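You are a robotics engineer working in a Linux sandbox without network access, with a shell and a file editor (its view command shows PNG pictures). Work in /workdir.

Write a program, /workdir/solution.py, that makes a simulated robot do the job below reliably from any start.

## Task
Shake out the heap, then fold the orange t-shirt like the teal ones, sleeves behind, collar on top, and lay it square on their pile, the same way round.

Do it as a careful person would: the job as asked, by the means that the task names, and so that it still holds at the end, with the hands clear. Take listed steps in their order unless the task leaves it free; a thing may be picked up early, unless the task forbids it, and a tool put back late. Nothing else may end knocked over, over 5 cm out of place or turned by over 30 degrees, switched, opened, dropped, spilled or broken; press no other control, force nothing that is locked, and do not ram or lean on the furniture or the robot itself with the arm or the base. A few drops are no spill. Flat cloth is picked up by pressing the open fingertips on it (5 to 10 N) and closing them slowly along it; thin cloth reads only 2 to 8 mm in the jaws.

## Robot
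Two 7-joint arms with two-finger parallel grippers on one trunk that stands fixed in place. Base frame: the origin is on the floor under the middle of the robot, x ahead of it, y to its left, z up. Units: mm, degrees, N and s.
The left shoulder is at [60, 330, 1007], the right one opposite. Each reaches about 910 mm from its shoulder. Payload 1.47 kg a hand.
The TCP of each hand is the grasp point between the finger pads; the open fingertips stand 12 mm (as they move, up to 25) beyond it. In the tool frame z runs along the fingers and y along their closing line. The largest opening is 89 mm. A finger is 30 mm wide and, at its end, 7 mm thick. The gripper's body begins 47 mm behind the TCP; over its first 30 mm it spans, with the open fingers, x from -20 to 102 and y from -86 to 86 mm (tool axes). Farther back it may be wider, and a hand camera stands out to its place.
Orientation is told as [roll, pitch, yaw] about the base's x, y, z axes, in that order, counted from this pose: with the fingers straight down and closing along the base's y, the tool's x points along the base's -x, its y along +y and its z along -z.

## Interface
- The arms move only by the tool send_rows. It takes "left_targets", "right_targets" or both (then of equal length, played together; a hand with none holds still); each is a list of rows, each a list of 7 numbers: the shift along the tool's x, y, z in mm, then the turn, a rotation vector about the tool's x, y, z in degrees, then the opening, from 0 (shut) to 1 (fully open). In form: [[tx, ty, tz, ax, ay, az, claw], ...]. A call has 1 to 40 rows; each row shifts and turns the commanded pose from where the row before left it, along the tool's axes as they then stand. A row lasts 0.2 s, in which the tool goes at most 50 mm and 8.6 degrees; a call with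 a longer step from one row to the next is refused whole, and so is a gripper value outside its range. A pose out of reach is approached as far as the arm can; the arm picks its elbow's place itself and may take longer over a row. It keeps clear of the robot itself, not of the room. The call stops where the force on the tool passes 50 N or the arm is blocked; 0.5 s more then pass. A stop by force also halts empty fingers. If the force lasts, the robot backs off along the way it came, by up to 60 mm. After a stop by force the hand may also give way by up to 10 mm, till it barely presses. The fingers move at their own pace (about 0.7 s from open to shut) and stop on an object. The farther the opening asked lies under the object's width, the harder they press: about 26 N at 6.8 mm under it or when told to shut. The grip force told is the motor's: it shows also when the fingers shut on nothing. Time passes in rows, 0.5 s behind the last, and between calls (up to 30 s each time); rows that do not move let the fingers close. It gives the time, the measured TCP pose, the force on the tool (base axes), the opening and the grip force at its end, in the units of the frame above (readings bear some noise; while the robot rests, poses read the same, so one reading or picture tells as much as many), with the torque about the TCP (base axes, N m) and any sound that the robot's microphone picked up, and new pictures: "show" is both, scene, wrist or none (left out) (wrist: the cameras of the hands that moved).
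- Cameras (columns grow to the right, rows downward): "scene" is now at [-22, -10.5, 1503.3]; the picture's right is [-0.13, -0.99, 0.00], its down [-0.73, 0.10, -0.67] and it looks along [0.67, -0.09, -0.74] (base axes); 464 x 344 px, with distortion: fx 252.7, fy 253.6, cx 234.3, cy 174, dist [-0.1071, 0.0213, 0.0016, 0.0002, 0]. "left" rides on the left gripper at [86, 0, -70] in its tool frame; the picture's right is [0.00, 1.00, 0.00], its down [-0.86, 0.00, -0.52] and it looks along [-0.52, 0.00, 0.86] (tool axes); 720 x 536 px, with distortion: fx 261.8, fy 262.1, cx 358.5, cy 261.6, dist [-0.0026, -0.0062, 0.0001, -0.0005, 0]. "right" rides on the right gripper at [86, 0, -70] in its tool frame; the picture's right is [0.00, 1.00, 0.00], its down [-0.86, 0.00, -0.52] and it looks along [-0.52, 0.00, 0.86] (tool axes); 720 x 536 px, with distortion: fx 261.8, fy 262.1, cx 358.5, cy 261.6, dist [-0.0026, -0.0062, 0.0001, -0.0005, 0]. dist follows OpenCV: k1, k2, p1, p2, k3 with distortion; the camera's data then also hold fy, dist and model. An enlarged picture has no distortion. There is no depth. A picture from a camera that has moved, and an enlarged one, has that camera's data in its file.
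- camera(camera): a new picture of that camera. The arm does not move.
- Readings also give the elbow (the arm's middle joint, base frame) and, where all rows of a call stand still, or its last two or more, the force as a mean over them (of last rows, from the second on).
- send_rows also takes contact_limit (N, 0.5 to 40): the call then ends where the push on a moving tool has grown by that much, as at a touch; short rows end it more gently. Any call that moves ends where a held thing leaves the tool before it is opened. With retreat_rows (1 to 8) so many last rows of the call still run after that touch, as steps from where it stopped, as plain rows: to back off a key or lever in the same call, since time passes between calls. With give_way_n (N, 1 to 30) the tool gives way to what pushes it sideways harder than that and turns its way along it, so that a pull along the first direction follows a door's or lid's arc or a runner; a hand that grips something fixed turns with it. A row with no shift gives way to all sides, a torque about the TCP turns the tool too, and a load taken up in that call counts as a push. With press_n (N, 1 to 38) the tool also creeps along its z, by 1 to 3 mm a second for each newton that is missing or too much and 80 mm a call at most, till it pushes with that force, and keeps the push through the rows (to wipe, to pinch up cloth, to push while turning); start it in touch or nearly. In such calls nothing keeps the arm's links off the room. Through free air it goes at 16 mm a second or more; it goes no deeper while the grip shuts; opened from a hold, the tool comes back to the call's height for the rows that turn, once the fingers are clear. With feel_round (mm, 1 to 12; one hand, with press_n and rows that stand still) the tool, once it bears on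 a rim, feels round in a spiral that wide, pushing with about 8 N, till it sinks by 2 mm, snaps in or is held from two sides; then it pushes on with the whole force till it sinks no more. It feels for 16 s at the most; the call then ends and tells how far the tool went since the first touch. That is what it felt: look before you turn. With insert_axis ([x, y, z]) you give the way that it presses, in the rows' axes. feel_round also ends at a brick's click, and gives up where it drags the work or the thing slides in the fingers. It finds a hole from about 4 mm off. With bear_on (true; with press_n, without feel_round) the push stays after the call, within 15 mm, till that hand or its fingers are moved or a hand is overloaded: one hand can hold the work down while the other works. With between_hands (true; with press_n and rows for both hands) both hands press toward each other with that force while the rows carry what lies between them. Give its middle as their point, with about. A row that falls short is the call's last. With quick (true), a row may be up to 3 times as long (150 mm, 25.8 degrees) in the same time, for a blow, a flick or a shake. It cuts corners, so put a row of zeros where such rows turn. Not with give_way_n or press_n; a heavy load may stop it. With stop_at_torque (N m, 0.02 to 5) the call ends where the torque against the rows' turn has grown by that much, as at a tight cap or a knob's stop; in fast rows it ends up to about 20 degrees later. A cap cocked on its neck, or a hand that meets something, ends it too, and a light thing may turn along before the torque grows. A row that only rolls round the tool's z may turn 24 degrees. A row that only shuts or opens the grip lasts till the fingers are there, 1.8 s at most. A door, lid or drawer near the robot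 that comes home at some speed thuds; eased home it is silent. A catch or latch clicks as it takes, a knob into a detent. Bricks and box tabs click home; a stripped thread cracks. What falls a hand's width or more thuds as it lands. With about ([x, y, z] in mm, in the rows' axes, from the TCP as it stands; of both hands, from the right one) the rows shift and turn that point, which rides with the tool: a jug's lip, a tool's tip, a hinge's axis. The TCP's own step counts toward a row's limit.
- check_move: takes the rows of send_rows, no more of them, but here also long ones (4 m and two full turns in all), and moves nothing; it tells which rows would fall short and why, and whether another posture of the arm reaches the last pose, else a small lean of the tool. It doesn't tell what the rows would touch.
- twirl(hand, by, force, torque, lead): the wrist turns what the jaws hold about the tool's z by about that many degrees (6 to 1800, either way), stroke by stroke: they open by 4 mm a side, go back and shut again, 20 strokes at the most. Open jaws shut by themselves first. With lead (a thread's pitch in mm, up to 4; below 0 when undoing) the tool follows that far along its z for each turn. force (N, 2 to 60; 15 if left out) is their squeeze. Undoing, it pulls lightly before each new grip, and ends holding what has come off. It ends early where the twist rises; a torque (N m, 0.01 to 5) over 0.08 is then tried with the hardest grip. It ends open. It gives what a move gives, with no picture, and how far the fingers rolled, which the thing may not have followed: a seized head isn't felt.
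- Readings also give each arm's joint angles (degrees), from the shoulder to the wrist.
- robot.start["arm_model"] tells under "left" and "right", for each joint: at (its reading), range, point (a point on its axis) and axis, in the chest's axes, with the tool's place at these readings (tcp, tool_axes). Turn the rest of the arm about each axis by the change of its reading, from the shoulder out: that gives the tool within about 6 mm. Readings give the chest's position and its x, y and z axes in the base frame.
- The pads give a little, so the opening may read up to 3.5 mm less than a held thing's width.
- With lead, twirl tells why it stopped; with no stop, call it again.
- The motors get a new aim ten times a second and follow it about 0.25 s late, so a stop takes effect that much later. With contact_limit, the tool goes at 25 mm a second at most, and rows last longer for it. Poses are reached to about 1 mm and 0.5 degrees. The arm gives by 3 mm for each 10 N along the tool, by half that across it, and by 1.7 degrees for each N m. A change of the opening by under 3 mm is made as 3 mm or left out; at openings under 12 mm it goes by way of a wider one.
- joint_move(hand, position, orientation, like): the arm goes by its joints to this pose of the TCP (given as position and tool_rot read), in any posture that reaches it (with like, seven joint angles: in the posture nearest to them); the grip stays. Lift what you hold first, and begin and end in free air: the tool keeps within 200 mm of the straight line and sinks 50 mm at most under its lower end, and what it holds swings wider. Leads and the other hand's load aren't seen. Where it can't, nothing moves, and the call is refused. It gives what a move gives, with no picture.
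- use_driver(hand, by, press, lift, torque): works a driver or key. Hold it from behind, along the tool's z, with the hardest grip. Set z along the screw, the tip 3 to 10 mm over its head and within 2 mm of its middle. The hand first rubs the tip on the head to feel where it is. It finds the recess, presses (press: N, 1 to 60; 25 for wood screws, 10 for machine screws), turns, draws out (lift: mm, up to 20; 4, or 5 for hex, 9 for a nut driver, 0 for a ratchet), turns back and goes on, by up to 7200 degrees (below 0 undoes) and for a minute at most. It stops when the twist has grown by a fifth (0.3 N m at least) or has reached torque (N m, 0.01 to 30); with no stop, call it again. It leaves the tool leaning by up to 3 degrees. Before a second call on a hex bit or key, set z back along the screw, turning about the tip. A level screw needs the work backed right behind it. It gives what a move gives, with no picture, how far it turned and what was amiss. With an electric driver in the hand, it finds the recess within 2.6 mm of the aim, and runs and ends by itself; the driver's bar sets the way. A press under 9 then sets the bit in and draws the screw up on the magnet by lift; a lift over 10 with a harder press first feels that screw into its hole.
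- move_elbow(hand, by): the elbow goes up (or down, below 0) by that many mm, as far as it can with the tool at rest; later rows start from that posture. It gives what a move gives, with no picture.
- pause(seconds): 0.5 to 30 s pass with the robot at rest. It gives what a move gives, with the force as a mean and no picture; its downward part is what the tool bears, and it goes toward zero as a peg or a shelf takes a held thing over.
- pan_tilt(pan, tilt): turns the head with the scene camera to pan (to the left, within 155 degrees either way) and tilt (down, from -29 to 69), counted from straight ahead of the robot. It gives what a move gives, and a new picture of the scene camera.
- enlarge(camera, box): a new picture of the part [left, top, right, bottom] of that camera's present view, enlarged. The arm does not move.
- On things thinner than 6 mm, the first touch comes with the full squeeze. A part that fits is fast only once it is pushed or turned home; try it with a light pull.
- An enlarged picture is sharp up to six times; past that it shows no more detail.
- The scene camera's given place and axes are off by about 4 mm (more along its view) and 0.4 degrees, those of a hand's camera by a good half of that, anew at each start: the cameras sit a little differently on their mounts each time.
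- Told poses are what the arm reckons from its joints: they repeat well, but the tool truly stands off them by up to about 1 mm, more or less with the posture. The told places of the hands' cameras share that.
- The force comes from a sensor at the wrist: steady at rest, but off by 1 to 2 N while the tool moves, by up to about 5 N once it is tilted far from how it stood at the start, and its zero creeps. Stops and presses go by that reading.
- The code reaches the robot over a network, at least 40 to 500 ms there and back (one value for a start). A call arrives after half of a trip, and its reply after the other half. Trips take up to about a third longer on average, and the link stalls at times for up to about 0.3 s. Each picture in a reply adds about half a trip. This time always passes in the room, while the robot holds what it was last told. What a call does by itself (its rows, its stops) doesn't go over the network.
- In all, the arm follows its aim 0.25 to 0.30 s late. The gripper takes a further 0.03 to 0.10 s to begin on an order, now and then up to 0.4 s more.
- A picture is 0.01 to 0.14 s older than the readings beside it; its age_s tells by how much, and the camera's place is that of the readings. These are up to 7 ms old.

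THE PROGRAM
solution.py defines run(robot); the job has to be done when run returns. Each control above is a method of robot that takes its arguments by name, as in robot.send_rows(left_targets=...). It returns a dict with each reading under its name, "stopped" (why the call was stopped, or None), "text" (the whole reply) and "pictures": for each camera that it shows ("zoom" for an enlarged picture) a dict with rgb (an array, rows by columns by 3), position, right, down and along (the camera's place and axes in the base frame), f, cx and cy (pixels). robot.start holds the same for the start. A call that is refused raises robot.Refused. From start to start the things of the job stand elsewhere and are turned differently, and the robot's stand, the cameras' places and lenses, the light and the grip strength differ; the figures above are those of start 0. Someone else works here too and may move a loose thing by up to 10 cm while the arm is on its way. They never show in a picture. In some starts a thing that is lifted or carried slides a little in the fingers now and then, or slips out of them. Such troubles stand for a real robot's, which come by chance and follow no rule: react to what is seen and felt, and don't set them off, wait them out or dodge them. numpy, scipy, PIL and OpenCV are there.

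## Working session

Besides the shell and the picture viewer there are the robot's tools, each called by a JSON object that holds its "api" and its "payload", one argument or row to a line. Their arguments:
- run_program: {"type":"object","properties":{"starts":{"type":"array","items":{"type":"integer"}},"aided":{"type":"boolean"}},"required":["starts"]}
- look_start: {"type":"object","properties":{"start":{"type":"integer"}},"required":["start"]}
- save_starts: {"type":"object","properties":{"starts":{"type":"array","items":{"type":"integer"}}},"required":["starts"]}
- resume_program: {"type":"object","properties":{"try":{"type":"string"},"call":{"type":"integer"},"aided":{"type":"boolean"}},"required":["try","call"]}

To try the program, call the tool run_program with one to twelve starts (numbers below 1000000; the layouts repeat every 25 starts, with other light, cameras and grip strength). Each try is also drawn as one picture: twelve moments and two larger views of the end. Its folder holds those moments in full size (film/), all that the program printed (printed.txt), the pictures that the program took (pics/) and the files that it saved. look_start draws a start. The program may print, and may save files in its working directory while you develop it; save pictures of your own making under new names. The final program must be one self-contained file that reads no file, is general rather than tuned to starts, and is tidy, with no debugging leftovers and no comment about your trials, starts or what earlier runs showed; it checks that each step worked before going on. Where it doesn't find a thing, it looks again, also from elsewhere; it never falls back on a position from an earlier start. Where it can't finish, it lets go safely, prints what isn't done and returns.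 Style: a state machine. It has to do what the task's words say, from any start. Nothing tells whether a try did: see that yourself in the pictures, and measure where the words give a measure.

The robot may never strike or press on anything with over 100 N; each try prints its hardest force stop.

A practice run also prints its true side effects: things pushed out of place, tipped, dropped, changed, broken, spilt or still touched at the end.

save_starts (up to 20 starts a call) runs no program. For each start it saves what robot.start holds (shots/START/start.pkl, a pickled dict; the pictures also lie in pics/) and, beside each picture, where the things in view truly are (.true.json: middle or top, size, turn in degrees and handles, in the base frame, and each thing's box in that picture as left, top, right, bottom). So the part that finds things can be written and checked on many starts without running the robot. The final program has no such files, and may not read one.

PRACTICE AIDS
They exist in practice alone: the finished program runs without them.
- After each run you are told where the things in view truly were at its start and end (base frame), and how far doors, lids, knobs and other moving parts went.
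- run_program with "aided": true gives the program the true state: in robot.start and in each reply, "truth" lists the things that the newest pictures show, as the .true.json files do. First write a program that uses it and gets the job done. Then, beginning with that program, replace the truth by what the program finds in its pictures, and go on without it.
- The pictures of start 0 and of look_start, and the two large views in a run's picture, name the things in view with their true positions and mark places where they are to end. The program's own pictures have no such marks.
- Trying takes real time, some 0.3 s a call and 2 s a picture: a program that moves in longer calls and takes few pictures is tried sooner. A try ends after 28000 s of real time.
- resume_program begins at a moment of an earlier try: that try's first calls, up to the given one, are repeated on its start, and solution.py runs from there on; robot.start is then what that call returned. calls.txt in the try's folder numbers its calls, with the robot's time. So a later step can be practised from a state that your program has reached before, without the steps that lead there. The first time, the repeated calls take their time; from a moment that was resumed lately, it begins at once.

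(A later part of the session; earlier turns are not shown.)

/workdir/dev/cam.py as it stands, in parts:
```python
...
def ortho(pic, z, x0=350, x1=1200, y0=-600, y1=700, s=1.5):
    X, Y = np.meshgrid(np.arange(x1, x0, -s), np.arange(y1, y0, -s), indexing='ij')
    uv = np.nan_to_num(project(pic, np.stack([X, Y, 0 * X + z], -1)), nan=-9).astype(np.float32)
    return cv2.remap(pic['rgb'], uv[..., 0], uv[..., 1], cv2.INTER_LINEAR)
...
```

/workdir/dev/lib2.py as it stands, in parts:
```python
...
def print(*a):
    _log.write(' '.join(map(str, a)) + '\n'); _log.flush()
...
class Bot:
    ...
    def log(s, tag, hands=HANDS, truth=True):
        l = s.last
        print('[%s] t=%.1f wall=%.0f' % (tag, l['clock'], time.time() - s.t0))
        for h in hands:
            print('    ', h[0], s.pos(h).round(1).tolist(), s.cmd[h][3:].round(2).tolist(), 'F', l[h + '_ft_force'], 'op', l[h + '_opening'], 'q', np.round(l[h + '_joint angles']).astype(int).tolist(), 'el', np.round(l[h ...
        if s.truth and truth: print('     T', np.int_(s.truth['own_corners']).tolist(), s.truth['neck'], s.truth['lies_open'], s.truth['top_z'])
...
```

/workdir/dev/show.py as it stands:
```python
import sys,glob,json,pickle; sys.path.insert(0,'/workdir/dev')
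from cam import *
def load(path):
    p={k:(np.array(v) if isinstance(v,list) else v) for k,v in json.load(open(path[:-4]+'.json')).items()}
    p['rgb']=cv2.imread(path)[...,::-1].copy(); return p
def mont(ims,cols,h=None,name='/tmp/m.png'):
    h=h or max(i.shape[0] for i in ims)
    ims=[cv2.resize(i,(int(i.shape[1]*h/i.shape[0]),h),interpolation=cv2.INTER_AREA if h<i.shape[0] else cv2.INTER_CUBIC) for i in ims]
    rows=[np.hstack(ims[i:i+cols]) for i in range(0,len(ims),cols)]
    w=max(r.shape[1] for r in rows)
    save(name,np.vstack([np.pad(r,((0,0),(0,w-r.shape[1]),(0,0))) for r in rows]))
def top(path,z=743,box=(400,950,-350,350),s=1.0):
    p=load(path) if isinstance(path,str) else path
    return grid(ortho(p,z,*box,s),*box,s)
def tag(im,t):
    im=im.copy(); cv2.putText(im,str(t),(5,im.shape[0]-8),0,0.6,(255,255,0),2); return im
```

```bash
cd /workdir/runs; cat 007_start0/log.txt | cut -c1-200
```

```text
[ready] t=8.1 wall=8
     l [540.3, 229.8, 955.3] [0.0, 0.0, 0.0, 1.0] F [-0.1, 0.1, 0.0] op 88.8 q [14, 4, -2, 110, 0, 66, 12] el [129, 315, 1296]
     r [540.0, -230.2, 954.7] [0.0, 0.0, 0.0, 1.0] F [0.4, -0.1, -0.1] op 88.8 q [25, 4, -14, 111, 1, 66, 11] el [128, -312, 1296]
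     T [[562, -45, 741], [634, -36, 741], [690, -139, 741], [586, 36, 741]] [725.0, -63.0, 745.0] 0.21 851.0
[heap] t=9.9 wall=12
     T [[562, -45, 741], [634, -36, 741], [690, -139, 741], [586, 36, 741]] [725.0, -63.0, 745.0] 0.21 851.0
[press] t=16.5 wall=37
     r [691.3, -137.3, 742.5] [0.0, 0.0, 0.0, 0.5] F [-1.5, -0.2, 5.5] op 45.2 q [23, 51, -9, 75, 8, 54, 12] el [303, -236, 1151]
[pinched] t=24.2 wall=117
     r [692.6, -136.3, 743.8] [0.0, 0.0, 0.0, 0.0] F [-0.7, 1.1, 8.1] op 4.8 q [23, 51, -8, 75, 8, 54, 12] el [303, -236, 1151]
     T [[562, -45, 741], [636, -42, 741], [696, -137, 742], [586, 36, 741]] [727.0, -65.0, 744.0] 0.21 848.0
[press] t=31.3 wall=194
     l [586.7, 34.1, 742.0] [0.0, 0.0, 0.0, 0.5] F [-1.3, -0.2, 6.1] op 45.2 q [26, 40, 4, 95, -3, 45, 31] el [263, 226, 1198]
[pinched] t=39.4 wall=303
     l [587.9, 33.6, 744.0] [0.0, 0.0, 0.0, 0.0] F [0.1, -1.0, 6.8] op 8.1 q [26, 40, 4, 94, -3, 46, 31] el [263, 226, 1198]
     T [[561, -44, 741], [638, -57, 741], [660, -169, 754], [590, 35, 748]] [727.0, -68.0, 744.0] 0.22 841.0
  !! ["stopped in row 10 (right hand): the force on the tool changed by as much as was asked; the commanded pose now lies on the row's line, as far along as the tool got"]
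[taut] t=44.8 wall=370
     l [648.2, 198.7, 1117.1] [0.0, 30.0, 0.0, 0.0] F [-0.1, -2.7, -0.3] op 8.1 q [17, 0, -2, 100, -9, 51, 19] el [112, 316, 1300]
     r [649.8, -196.1, 1119.7] [0.0, 30.0, 0.0, 0.0] F [-0.1, 2.4, -0.3] op 3.2 q [29, 1, -14, 99, -9, 52, 19] el [114, -315, 1299]
     T [[635, 161, 848], [640, -120, 852], [655, -195, 1115], [648, 200, 1122]] [665.0, 32.0, 1033.0] 0.16 1146.0
[shaken] t=47.5 wall=397
     l [650.2, 191.3, 1120.2] [0.0, 30.0, 0.0, 0.0] F [-0.1, -1.2, -0.2] op 8.1 q [17, 1, -1, 98, -10, 52, 20] el [115, 314, 1299]
     r [650.4, -191.8, 1120.0] [0.0, 30.0, 0.0, 0.0] F [-0.3, 1.2, -0.3] op 2.9 q [27, 1, -11, 98, -10, 52, 20] el [115, -313, 1299]
     T [[630, 166, 848], [633, -121, 848], [657, -192, 1114], [651, 193, 1125]] [664.0, 34.0, 1028.0] 0.16 1149.0
[laid] t=52.4 wall=442
     l [491.3, 190.9, 748.4] [0.0, 0.0, 0.0, 0.0] F [0.8, -1.6, 3.1] op 8.1 q [14, 16, 3, 133, -2, 30, 19] el [188, 294, 1274]
     r [490.0, -191.4, 746.6] [0.0, 0.0, 0.0, 0.0] F [0.7, 0.9, 0.8] op 3.2 q [25, 16, -7, 133, 4, 30, 15] el [183, -279, 1273]
     T [[735, 175, 742], [742, -127, 743], [494, -188, 744], [494, 192, 752]] [585.0, 12.0, 748.0] 0.58 786.0
[pass1] t=58.3 wall=487
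     T [[734, 177, 742], [740, -126, 743], [495, -193, 749], [496, 207, 756]] [585.0, 12.0, 748.0] 0.61 788.0
[press] t=63.2 wall=505
     l [724.6, 167.5, 741.4] [0.0, 0.0, 0.0, 0.4] F [-1.3, 0.0, 4.6] op 35.2 q [11, 57, 4, 64, -3, 59, 15] el [328, 272, 1123]
     r [734.2, -115.5, 742.0] [0.0, 3.0, 0.0, 0.4] F [-1.5, -0.4, 5.0] op 34.5 q [22, 60, -8, 59, 8, 58, 15] el [322, -230, 1107]
[pinched] t=70.5 wall=561
     l [725.9, 164.8, 742.1] [0.0, 0.0, 0.0, 0.0] F [-0.7, -1.4, 6.7] op 6.4 q [12, 57, 4, 64, -3, 59, 15] el [328, 271, 1122]
     r [735.4, -112.7, 742.2] [0.0, 3.0, 0.0, 0.0] F [-0.6, 1.6, 7.6] op 5.2 q [23, 61, -8, 58, 8, 58, 15] el [323, -229, 1104]
     T [[737, 167, 746], [741, -114, 744], [495, -193, 749], [500, 208, 756]] [586.0, 11.0, 748.0] 0.59 789.0
  !! ["stopped in row 7 (right hand): the force on the tool changed by as much as was asked; the commanded pose now lies on the row's line, as far along as the tool got"]
[taut] t=75.8 wall=600
     l [638.3, 144.3, 1196.7] [0.0, 35.0, 0.0, 0.0] F [-0.3, -2.6, -0.1] op 4.0 q [21, 1, 2, 89, -15, 59, 26] el [112, 309, 1299]
     r [639.4, -145.8, 1196.9] [0.0, 35.0, 0.0, 0.0] F [-0.5, 2.7, -0.4] op 3.2 q [36, 1, -14, 89, -14, 58, 26] el [111, -308, 1299]
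     T [[645, 146, 1206], [644, -146, 1201], [640, -178, 870], [647, 169, 889]] [611.0, 8.0, 798.0] 0.15 1214.0
[shaken] t=78.7 wall=619
     l [641.0, 139.8, 1200.2] [0.0, 35.0, 0.0, 0.0] F [-0.1, -1.1, -0.3] op 4.0 q [20, 2, 3, 87, -15, 60, 27] el [116, 307, 1298]
     r [640.3, -139.9, 1199.4] [0.0, 35.0, 0.0, 0.0] F [-0.1, 1.1, -0.7] op 3.2 q [34, 1, -12, 87, -14, 59, 26] el [115, -306, 1299]
     T [[648, 141, 1210], [645, -140, 1204], [649, -175, 874], [655, 166, 892]] [599.0, 9.0, 799.0] 0.17 1217.0
[laid] t=84.3 wall=659
     l [849.8, 139.2, 754.8] [0.0, 35.71, 0.0, 0.0] F [-0.4, -1.0, 0.2] op 4.0 q [18, 63, -6, 67, -15, 17, 30] el [332, 246, 1095]
     r [850.0, -139.3, 755.0] [0.0, 35.71, 0.0, 0.0] F [0.0, 0.5, -0.2] op 3.2 q [24, 64, -14, 67, 2, 16, 20] el [326, -226, 1092]
     T [[857, 141, 765], [855, -140, 760], [567, -172, 747], [579, 178, 750]] [441.0, 7.0, 743.0] 0.9 772.0
[pass2] t=90.4 wall=678
     T [[865, 146, 746], [861, -153, 747], [567, -172, 747], [579, 178, 750]] [441.0, 7.0, 743.0] 0.91 770.0
[press] t=96.0 wall=696
     l [465.6, 131.0, 741.3] [0.0, 0.0, 0.0, 0.4] F [0.4, -0.1, 2.6] op 36.0 q [21, 17, 5, 133, -4, 30, 29] el [187, 277, 1271]
     r [465.9, -117.3, 741.9] [0.0, 0.0, 0.0, 0.4] F [-0.2, -0.8, 3.5] op 34.5 q [29, 18, -1, 131, 1, 31, 27] el [184, -262, 1269]
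[press] t=97.6 wall=706
     l [465.8, 130.3, 740.9] [0.0, 0.0, 0.0, 0.4] F [-1.9, -0.5, 8.8] op 36.4 q [21, 18, 5, 133, -3, 30, 28] el [187, 277, 1271]
     r [466.1, -117.2, 741.5] [0.0, 0.0, 0.0, 0.4] F [-1.4, -0.6, 6.5] op 34.8 q [29, 18, -1, 131, 1, 30, 27] el [184, -262, 1269]
[pinched] t=100.5 wall=726
     l [467.1, 128.5, 741.0] [0.0, 0.0, 0.0, 0.0] F [0.6, -1.9, 6.8] op 1.6 q [21, 18, 6, 133, -3, 30, 28] el [188, 277, 1270]
     r [467.4, -115.4, 741.9] [0.0, 0.0, 0.0, 0.0] F [1.1, 1.6, 6.2] op 3.2 q [29, 18, -1, 131, 1, 30, 26] el [185, -263, 1269]
     T [[865, 146, 746], [861, -153, 747], [565, -172, 748], [579, 177, 750]] [449.0, 7.0, 743.0] 0.9 770.0
  !! ["stopped in row 8 (right hand): the force on the tool changed by as much as was asked; the commanded pose now lies on the row's line, as far along as the tool got"]
[taut] t=107.3 wall=794
     l [639.3, 131.4, 1198.4] [0.0, 35.0, 0.0, 0.0] F [-0.1, -2.6, 0.1] op 1.6 q [21, 2, 3, 87, -16, 60, 28] el [117, 305, 1298]
     r [639.1, -131.1, 1196.8] [0.0, 35.0, 0.0, 0.0] F [-0.3, 2.7, -0.7] op 3.2 q [28, 2, -5, 87, -15, 59, 28] el [116, -305, 1298]
     T [[717, 111, 829], [710, -127, 845], [638, -127, 1102], [628, 172, 1101]] [624.0, 2.0, 1197.0] 0.17 1218.0
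[shaken] t=111.0 wall=824
     l [640.0, 126.4, 1199.4] [0.0, 35.0, 0.0, 0.0] F [-0.1, -1.3, -0.2] op 1.6 q [20, 2, 4, 86, -16, 60, 29] el [120, 304, 1297]
     r [640.4, -125.9, 1201.0] [0.0, 35.0, 0.0, 0.0] F [-0.3, 0.2, -0.7] op 3.2 q [27, 3, -3, 85, -16, 60, 28] el [120, -302, 1297]
     T [[707, 107, 826], [713, -119, 849], [636, -129, 1106], [628, 171, 1102]] [624.0, 2.0, 1198.0] 0.16 1222.0
  !! ['left hand out of reach, approached as far as the arm can: row 5 (row 5: the arm is stretched; short by 19.0 mm and 1.0 degrees)', 'right hand out of reach, approached as far as the arm can: row
[laid] t=113.8 wall=850
     l [840.2, 124.6, 1149.8] [0.0, 0.0, 0.0, 0.0] F [-0.1, -1.1, -0.2] op 1.6 q [18, 56, 2, 16, -15, 68, 19] el [319, 244, 1127]
     r [840.6, -125.5, 1149.9] [0.0, 0.0, 0.0, 0.0] F [0.0, 0.3, -0.4] op 2.9 q [19, 53, -4, 21, -9, 66, 18] el [313, -247, 1139]
     T [[908, 114, 778], [923, -111, 799], [836, -129, 1056], [844, 174, 1053]] [825.0, 2.0, 1147.0] 0.17 1170.0
  !! ['left hand out of reach, approached as far as the arm can: row 1 (row 1: the arm is stretched; short by 18.0 mm and 9.0 degrees)', 'right hand out of reach, approached as far as the arm can: row
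  !! ['left hand out of reach, approached as far as the arm can: row 1 (row 1: the arm is stretched; short by 12.0 mm and 8.0 degrees)', 'right hand out of reach, approached as far as the arm can: row
[pass3] t=117.6 wall=868
     T [[900, 123, 742], [901, -108, 742], [844, -164, 745], [849, 173, 751]] [880.0, 36.0, 790.0] 0.28 807.0
```

```bash
cd /workdir; cat >> dev/show.py <<'EOF'
def pk(path):
    d=pickle.load(open(path,'rb')); p=d['pictures']; return p.get('zoom') or p.get('left'), d.get('T')
def toppk(path,box=(400,950,-300,300),s=1.0,z=743):
    p,T=pk(path); im=ortho(p,z,*box,s)
    if T:
        for q,c in zip(T['own_corners']+[T['neck']],[(0,255,0)]*2+[(0,255,255)]*2+[(255,0,255)]):
            cv2.circle(im,(int((box[3]-q[1])/s),int((box[1]-q[0])/s)),3,c,-1)
    for x in range(-(-box[0]//100)*100,box[1],100): cv2.putText(im,'-%d'%x,(0,int((box[1]-x)/s)+4),0,0.4,(255,255,255))
    for y in range(-(-box[2]//100)*100,box[3],100): cv2.putText(im,'|%d'%y,(int((box[3]-y)/s)-1,10),0,0.4,(255,255,255))
    return tag(im,path.split('/')[-2][4:]+' '+path.split('/')[-1][:-4]+(' %.2f'%T['lies_open'] if T else ''))
EOF
python3 -c "
import sys;sys.path.insert(0,'dev')
from show import *
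ims=[]
for t in ['pass1','pass2']:
  for s in [0,1,2,3,5,7]:
    ims.append(toppk(glob.glob(f'runs/007_start{s}/*{t}.pkl')[0]))
mont(ims,4,430)"; grep -h '!!' runs/007_start[123]/log.txt | grep -v "changed by" | cut -c1-170
```

```text
  !! ['stopped in row 9 (right hand): the force on the tool passed its limit at 50 N (the readings are from after the stop); the commanded pose is now the measured one']
  !! ['stopped in row 5 (right hand): the held thing left the tool; the commanded pose is now the measured one']
  !! ['left hand out of reach, approached as far as the arm can: row 5 (row 5: the arm is stretched; short by 18.0 mm and 1.0 degrees)', 'right hand out of reach, approac
  !! ['left hand out of reach, approached as far as the arm can: row 1 (row 1: the arm is stretched; short by 18.0 mm and 9.0 degrees)', 'right hand out of reach, approac
  !! ['left hand out of reach, approached as far as the arm can: row 1 (row 1: the arm is stretched; short by 15.0 mm and 8.0 degrees)', 'right hand out of reach, approac
  !! ['left hand out of reach, approached as far as the arm can: row 1 (row 1: the arm is stretched; short by 10.0 mm and 3.0 degrees)', 'right hand out of reach, approac
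  !! ['right hand out of reach, approached as far as the arm can: row 2 (row 2: the arm is stretched; short by 0.0 mm and 0.0 degrees)']
  !! ['right hand out of reach, approached as far as the arm can: row 3 (row 3: the arm is stretched; short by 0.0 mm and 0.0 degrees)']
  !! ['left hand out of reach, approached as far as the arm can: row 3 (row 3: the arm is stretched; short by 0.0 mm and 0.0 degrees)', 'right hand out of reach, approach
  !! ['left hand out of reach, approached as far as the arm can: row 2 (row 2: the arm is stretched; short by 0.0 mm and 0.0 degrees)']
  !! ['left hand out of reach, approached as far as the arm can: row 1 (row 1: the arm is stretched; short by 39.0 mm and 9.0 degrees)', 'right hand out of reach, approac
  !! ['right hand out of reach, approached as far as the arm can: row 1 (row 1: the arm is stretched; short by 3.0 mm and 2.0 degrees)']
  !! ['left hand out of reach, approached as far as the arm can: row 5 (row 5: the arm is stretched; short by 28.0 mm and 1.0 degrees)', 'right hand out of reach, approac
  !! ['left hand out of reach, approached as far as the arm can: row 1 (row 1: the arm is stretched; short by 18.0 mm and 9.0 degrees)', 'right hand out of reach, approac
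  !! ['left hand out of reach, approached as far as the arm can: row 1 (row 1: the arm is stretched; short by 12.0 mm and 8.0 degrees)', 'right hand out of reach, approac
  !! ['left hand out of reach, approached as far as the arm can: row 1 (row 1: the arm is stretched; short by 36.0 mm and 8.0 degrees)', 'right hand out of reach, approac
  !! ['right hand out of reach, approached as far as the arm can: row 2 (row 2: the arm is stretched; short by 0.0 mm and 0.0 degrees)']
  !! ['left hand out of reach, approached as far as the arm can: row 3 (row 3: the arm is stretched; short by 0.0 mm and 0.0 degrees)']
  !! ['left hand out of reach, approached as far as the arm can: row 3 (row 3: the arm is stretched; short by 0.0 mm and 0.0 degrees)', 'right hand out of reach, approach
  !! ['left hand out of reach, approached as far as the arm can: row 2 (row 2: the arm is stretched; short by 0.0 mm and 0.0 degrees)', 'right hand out of reach, approach
  !! ['right hand out of reach, approached as far as the arm can: row 1 (row 1: the arm is stretched; short by 39.0 mm and 9.0 degrees)']
  !! ['right hand out of reach, approached as far as the arm can: row 1 (row 1: the arm is stretched; short by 3.0 mm and 3.0 degrees)']
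  !! ['left hand out of reach, approached as far as the arm can: row 5 (row 5: the arm is stretched; short by 12.0 mm and 0.0 degrees)', 'right hand out of reach, approac
  !! ['left hand out of reach, approached as far as the arm can: row 1 (row 1: the arm is stretched; short by 18.0 mm and 8.0 degrees)', 'right hand out of reach, approac
  !! ['left hand out of reach, approached as far as the arm can: row 1 (row 1: the arm is stretched; short by 13.0 mm and 8.0 degrees)', 'right hand out of reach, approac
  !! ['left hand out of reach, approached as far as the arm can: row 5 (row 5: the arm is stretched; short by 19.0 mm and 1.0 degrees)', 'right hand out of reach, approac
  !! ['left hand out of reach, approached as far as the arm can: row 1 (row 1: the arm is stretched; short by 18.0 mm and 9.0 degrees)', 'right hand out of reach, approac
  !! ['left hand out of reach, approached as far as the arm can: row 1 (row 1: the arm is stretched; short by 14.0 mm and 8.0 degrees)', 'right hand out of reach, approac
  !! ['left hand out of reach, approached as far as the arm can: row 1 (row 1: the arm is stretched; short by 34.0 mm and 8.0 degrees)', 'right hand out of reach, approac
  !! ['right hand out of reach, approached as far as the arm can: row 2 (row 2: the arm is stretched; short by 0.0 mm and 0.0 degrees)']
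  !! ['left hand out of reach, approached as far as the arm can: row 3 (row 3: the arm is stretched; short by 0.0 mm and 0.0 degrees)']
  !! ['left hand out of reach, approached as far as the arm can: row 2 (row 2: the arm is stretched; short by 0.0 mm and 0.0 degrees)']
  !! ['left hand out of reach, approached as far as the arm can: row 3 (row 3: the arm is stretched; short by 0.0 mm and 0.0 degrees)', 'right hand out of reach, approach
  !! ['left hand out of reach, approached as far as the arm can: row 1 (row 1: the arm is stretched; short by 40.0 mm and 9.0 degrees)']
  !! ['left hand out of reach, approached as far as the arm can: row 1 (row 1: the arm is stretched; short by 3.0 mm and 5.0 degrees)']
```

View /tmp/m.png

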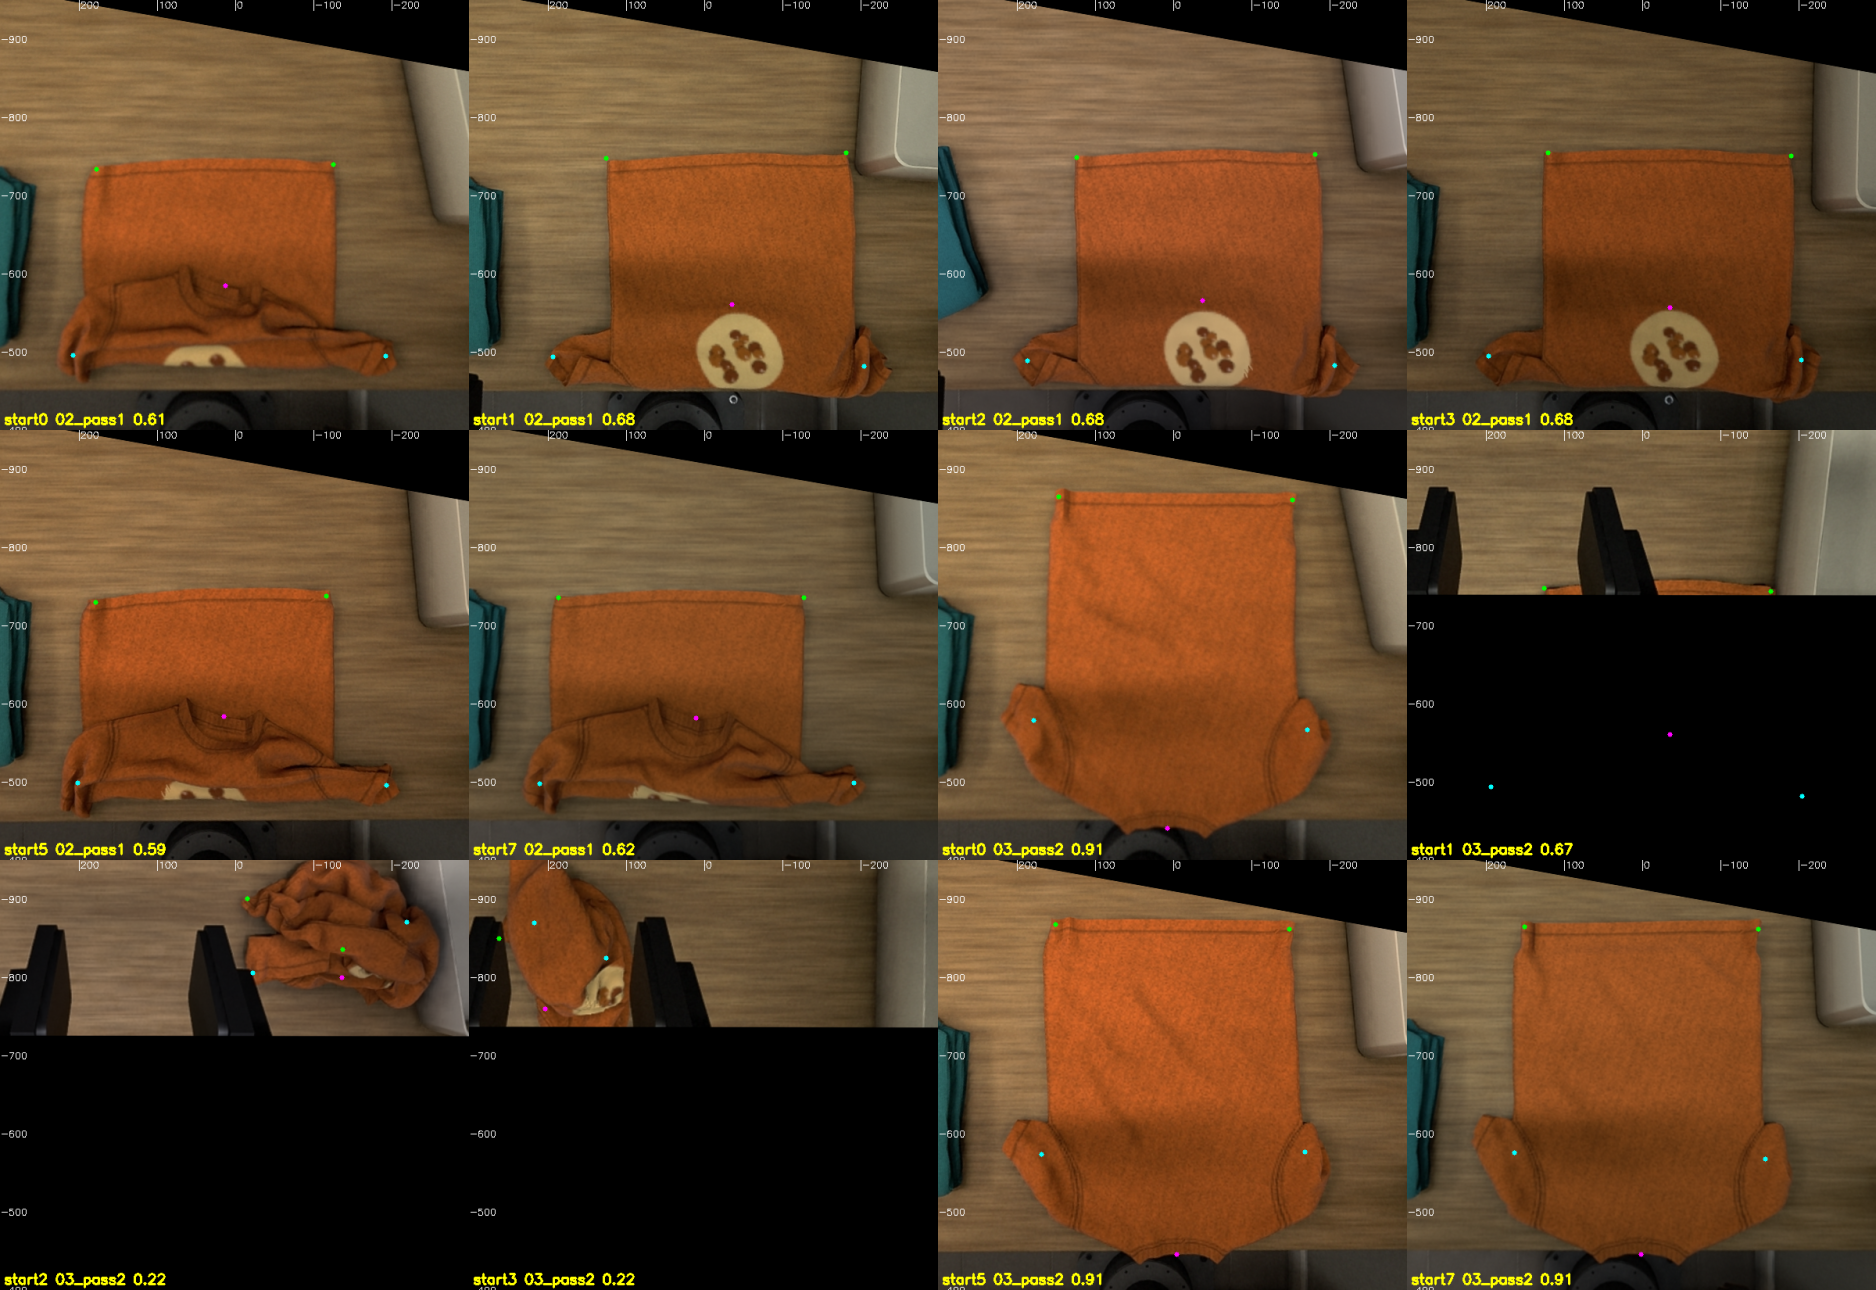

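```bash
cd /workdir; cat > /tmp/t.py <<'EOF'
import sys;sys.path.insert(0,'/workdir/dev')
from show import *
fs=['runs/007_start0/01_heap.pkl','runs/007_start1/02_pass1.pkl','runs/007_start2/02_pass1.pkl','runs/007_start7/02_pass1.pkl']
ims=[]
for f in fs:
    p,T=pk(f); im=ortho(p,743,400,950,-300,300,1.0)
    L=np.log(cv2.GaussianBlur(im.astype(np.float32),(0,0),1.2)+4)
    a=L[...,0]-L[...,1]; b=L[...,1]-L[...,2]
    ok=im.sum(2)>60
    a0,b0,l0=np.median(a[ok][::7]),np.median(b[ok][::7]),np.median(L[...,1][ok])
    w=ok&(np.arange(550)[:,None]<170)&(np.arange(600)[None]<450)
    a0,b0,l0=np.median(a[w]),np.median(b[w]),np.median(L[...,1][w])
    print(f,a0,b0,l0)
    g=lambda v,k:cv2.applyColorMap(np.uint8(np.clip(128+k*v,0,255)),cv2.COLORMAP_TURBO)[...,::-1]
    ims+=[im,g(a-a0,250),g(b-b0,250),g(L[...,1]-l0,150)]
mont(ims,4,330)
EOF
python3 /tmp/t.py
```

```text
runs/007_start0/01_heap.pkl 0.24269772 0.43518782 4.7507286
runs/007_start1/02_pass1.pkl 0.20878434 0.41266942 4.73629
runs/007_start2/02_pass1.pkl 0.23209238 0.31454659 4.7294216
runs/007_start7/02_pass1.pkl 0.18449688 0.36696005 4.6556864
```

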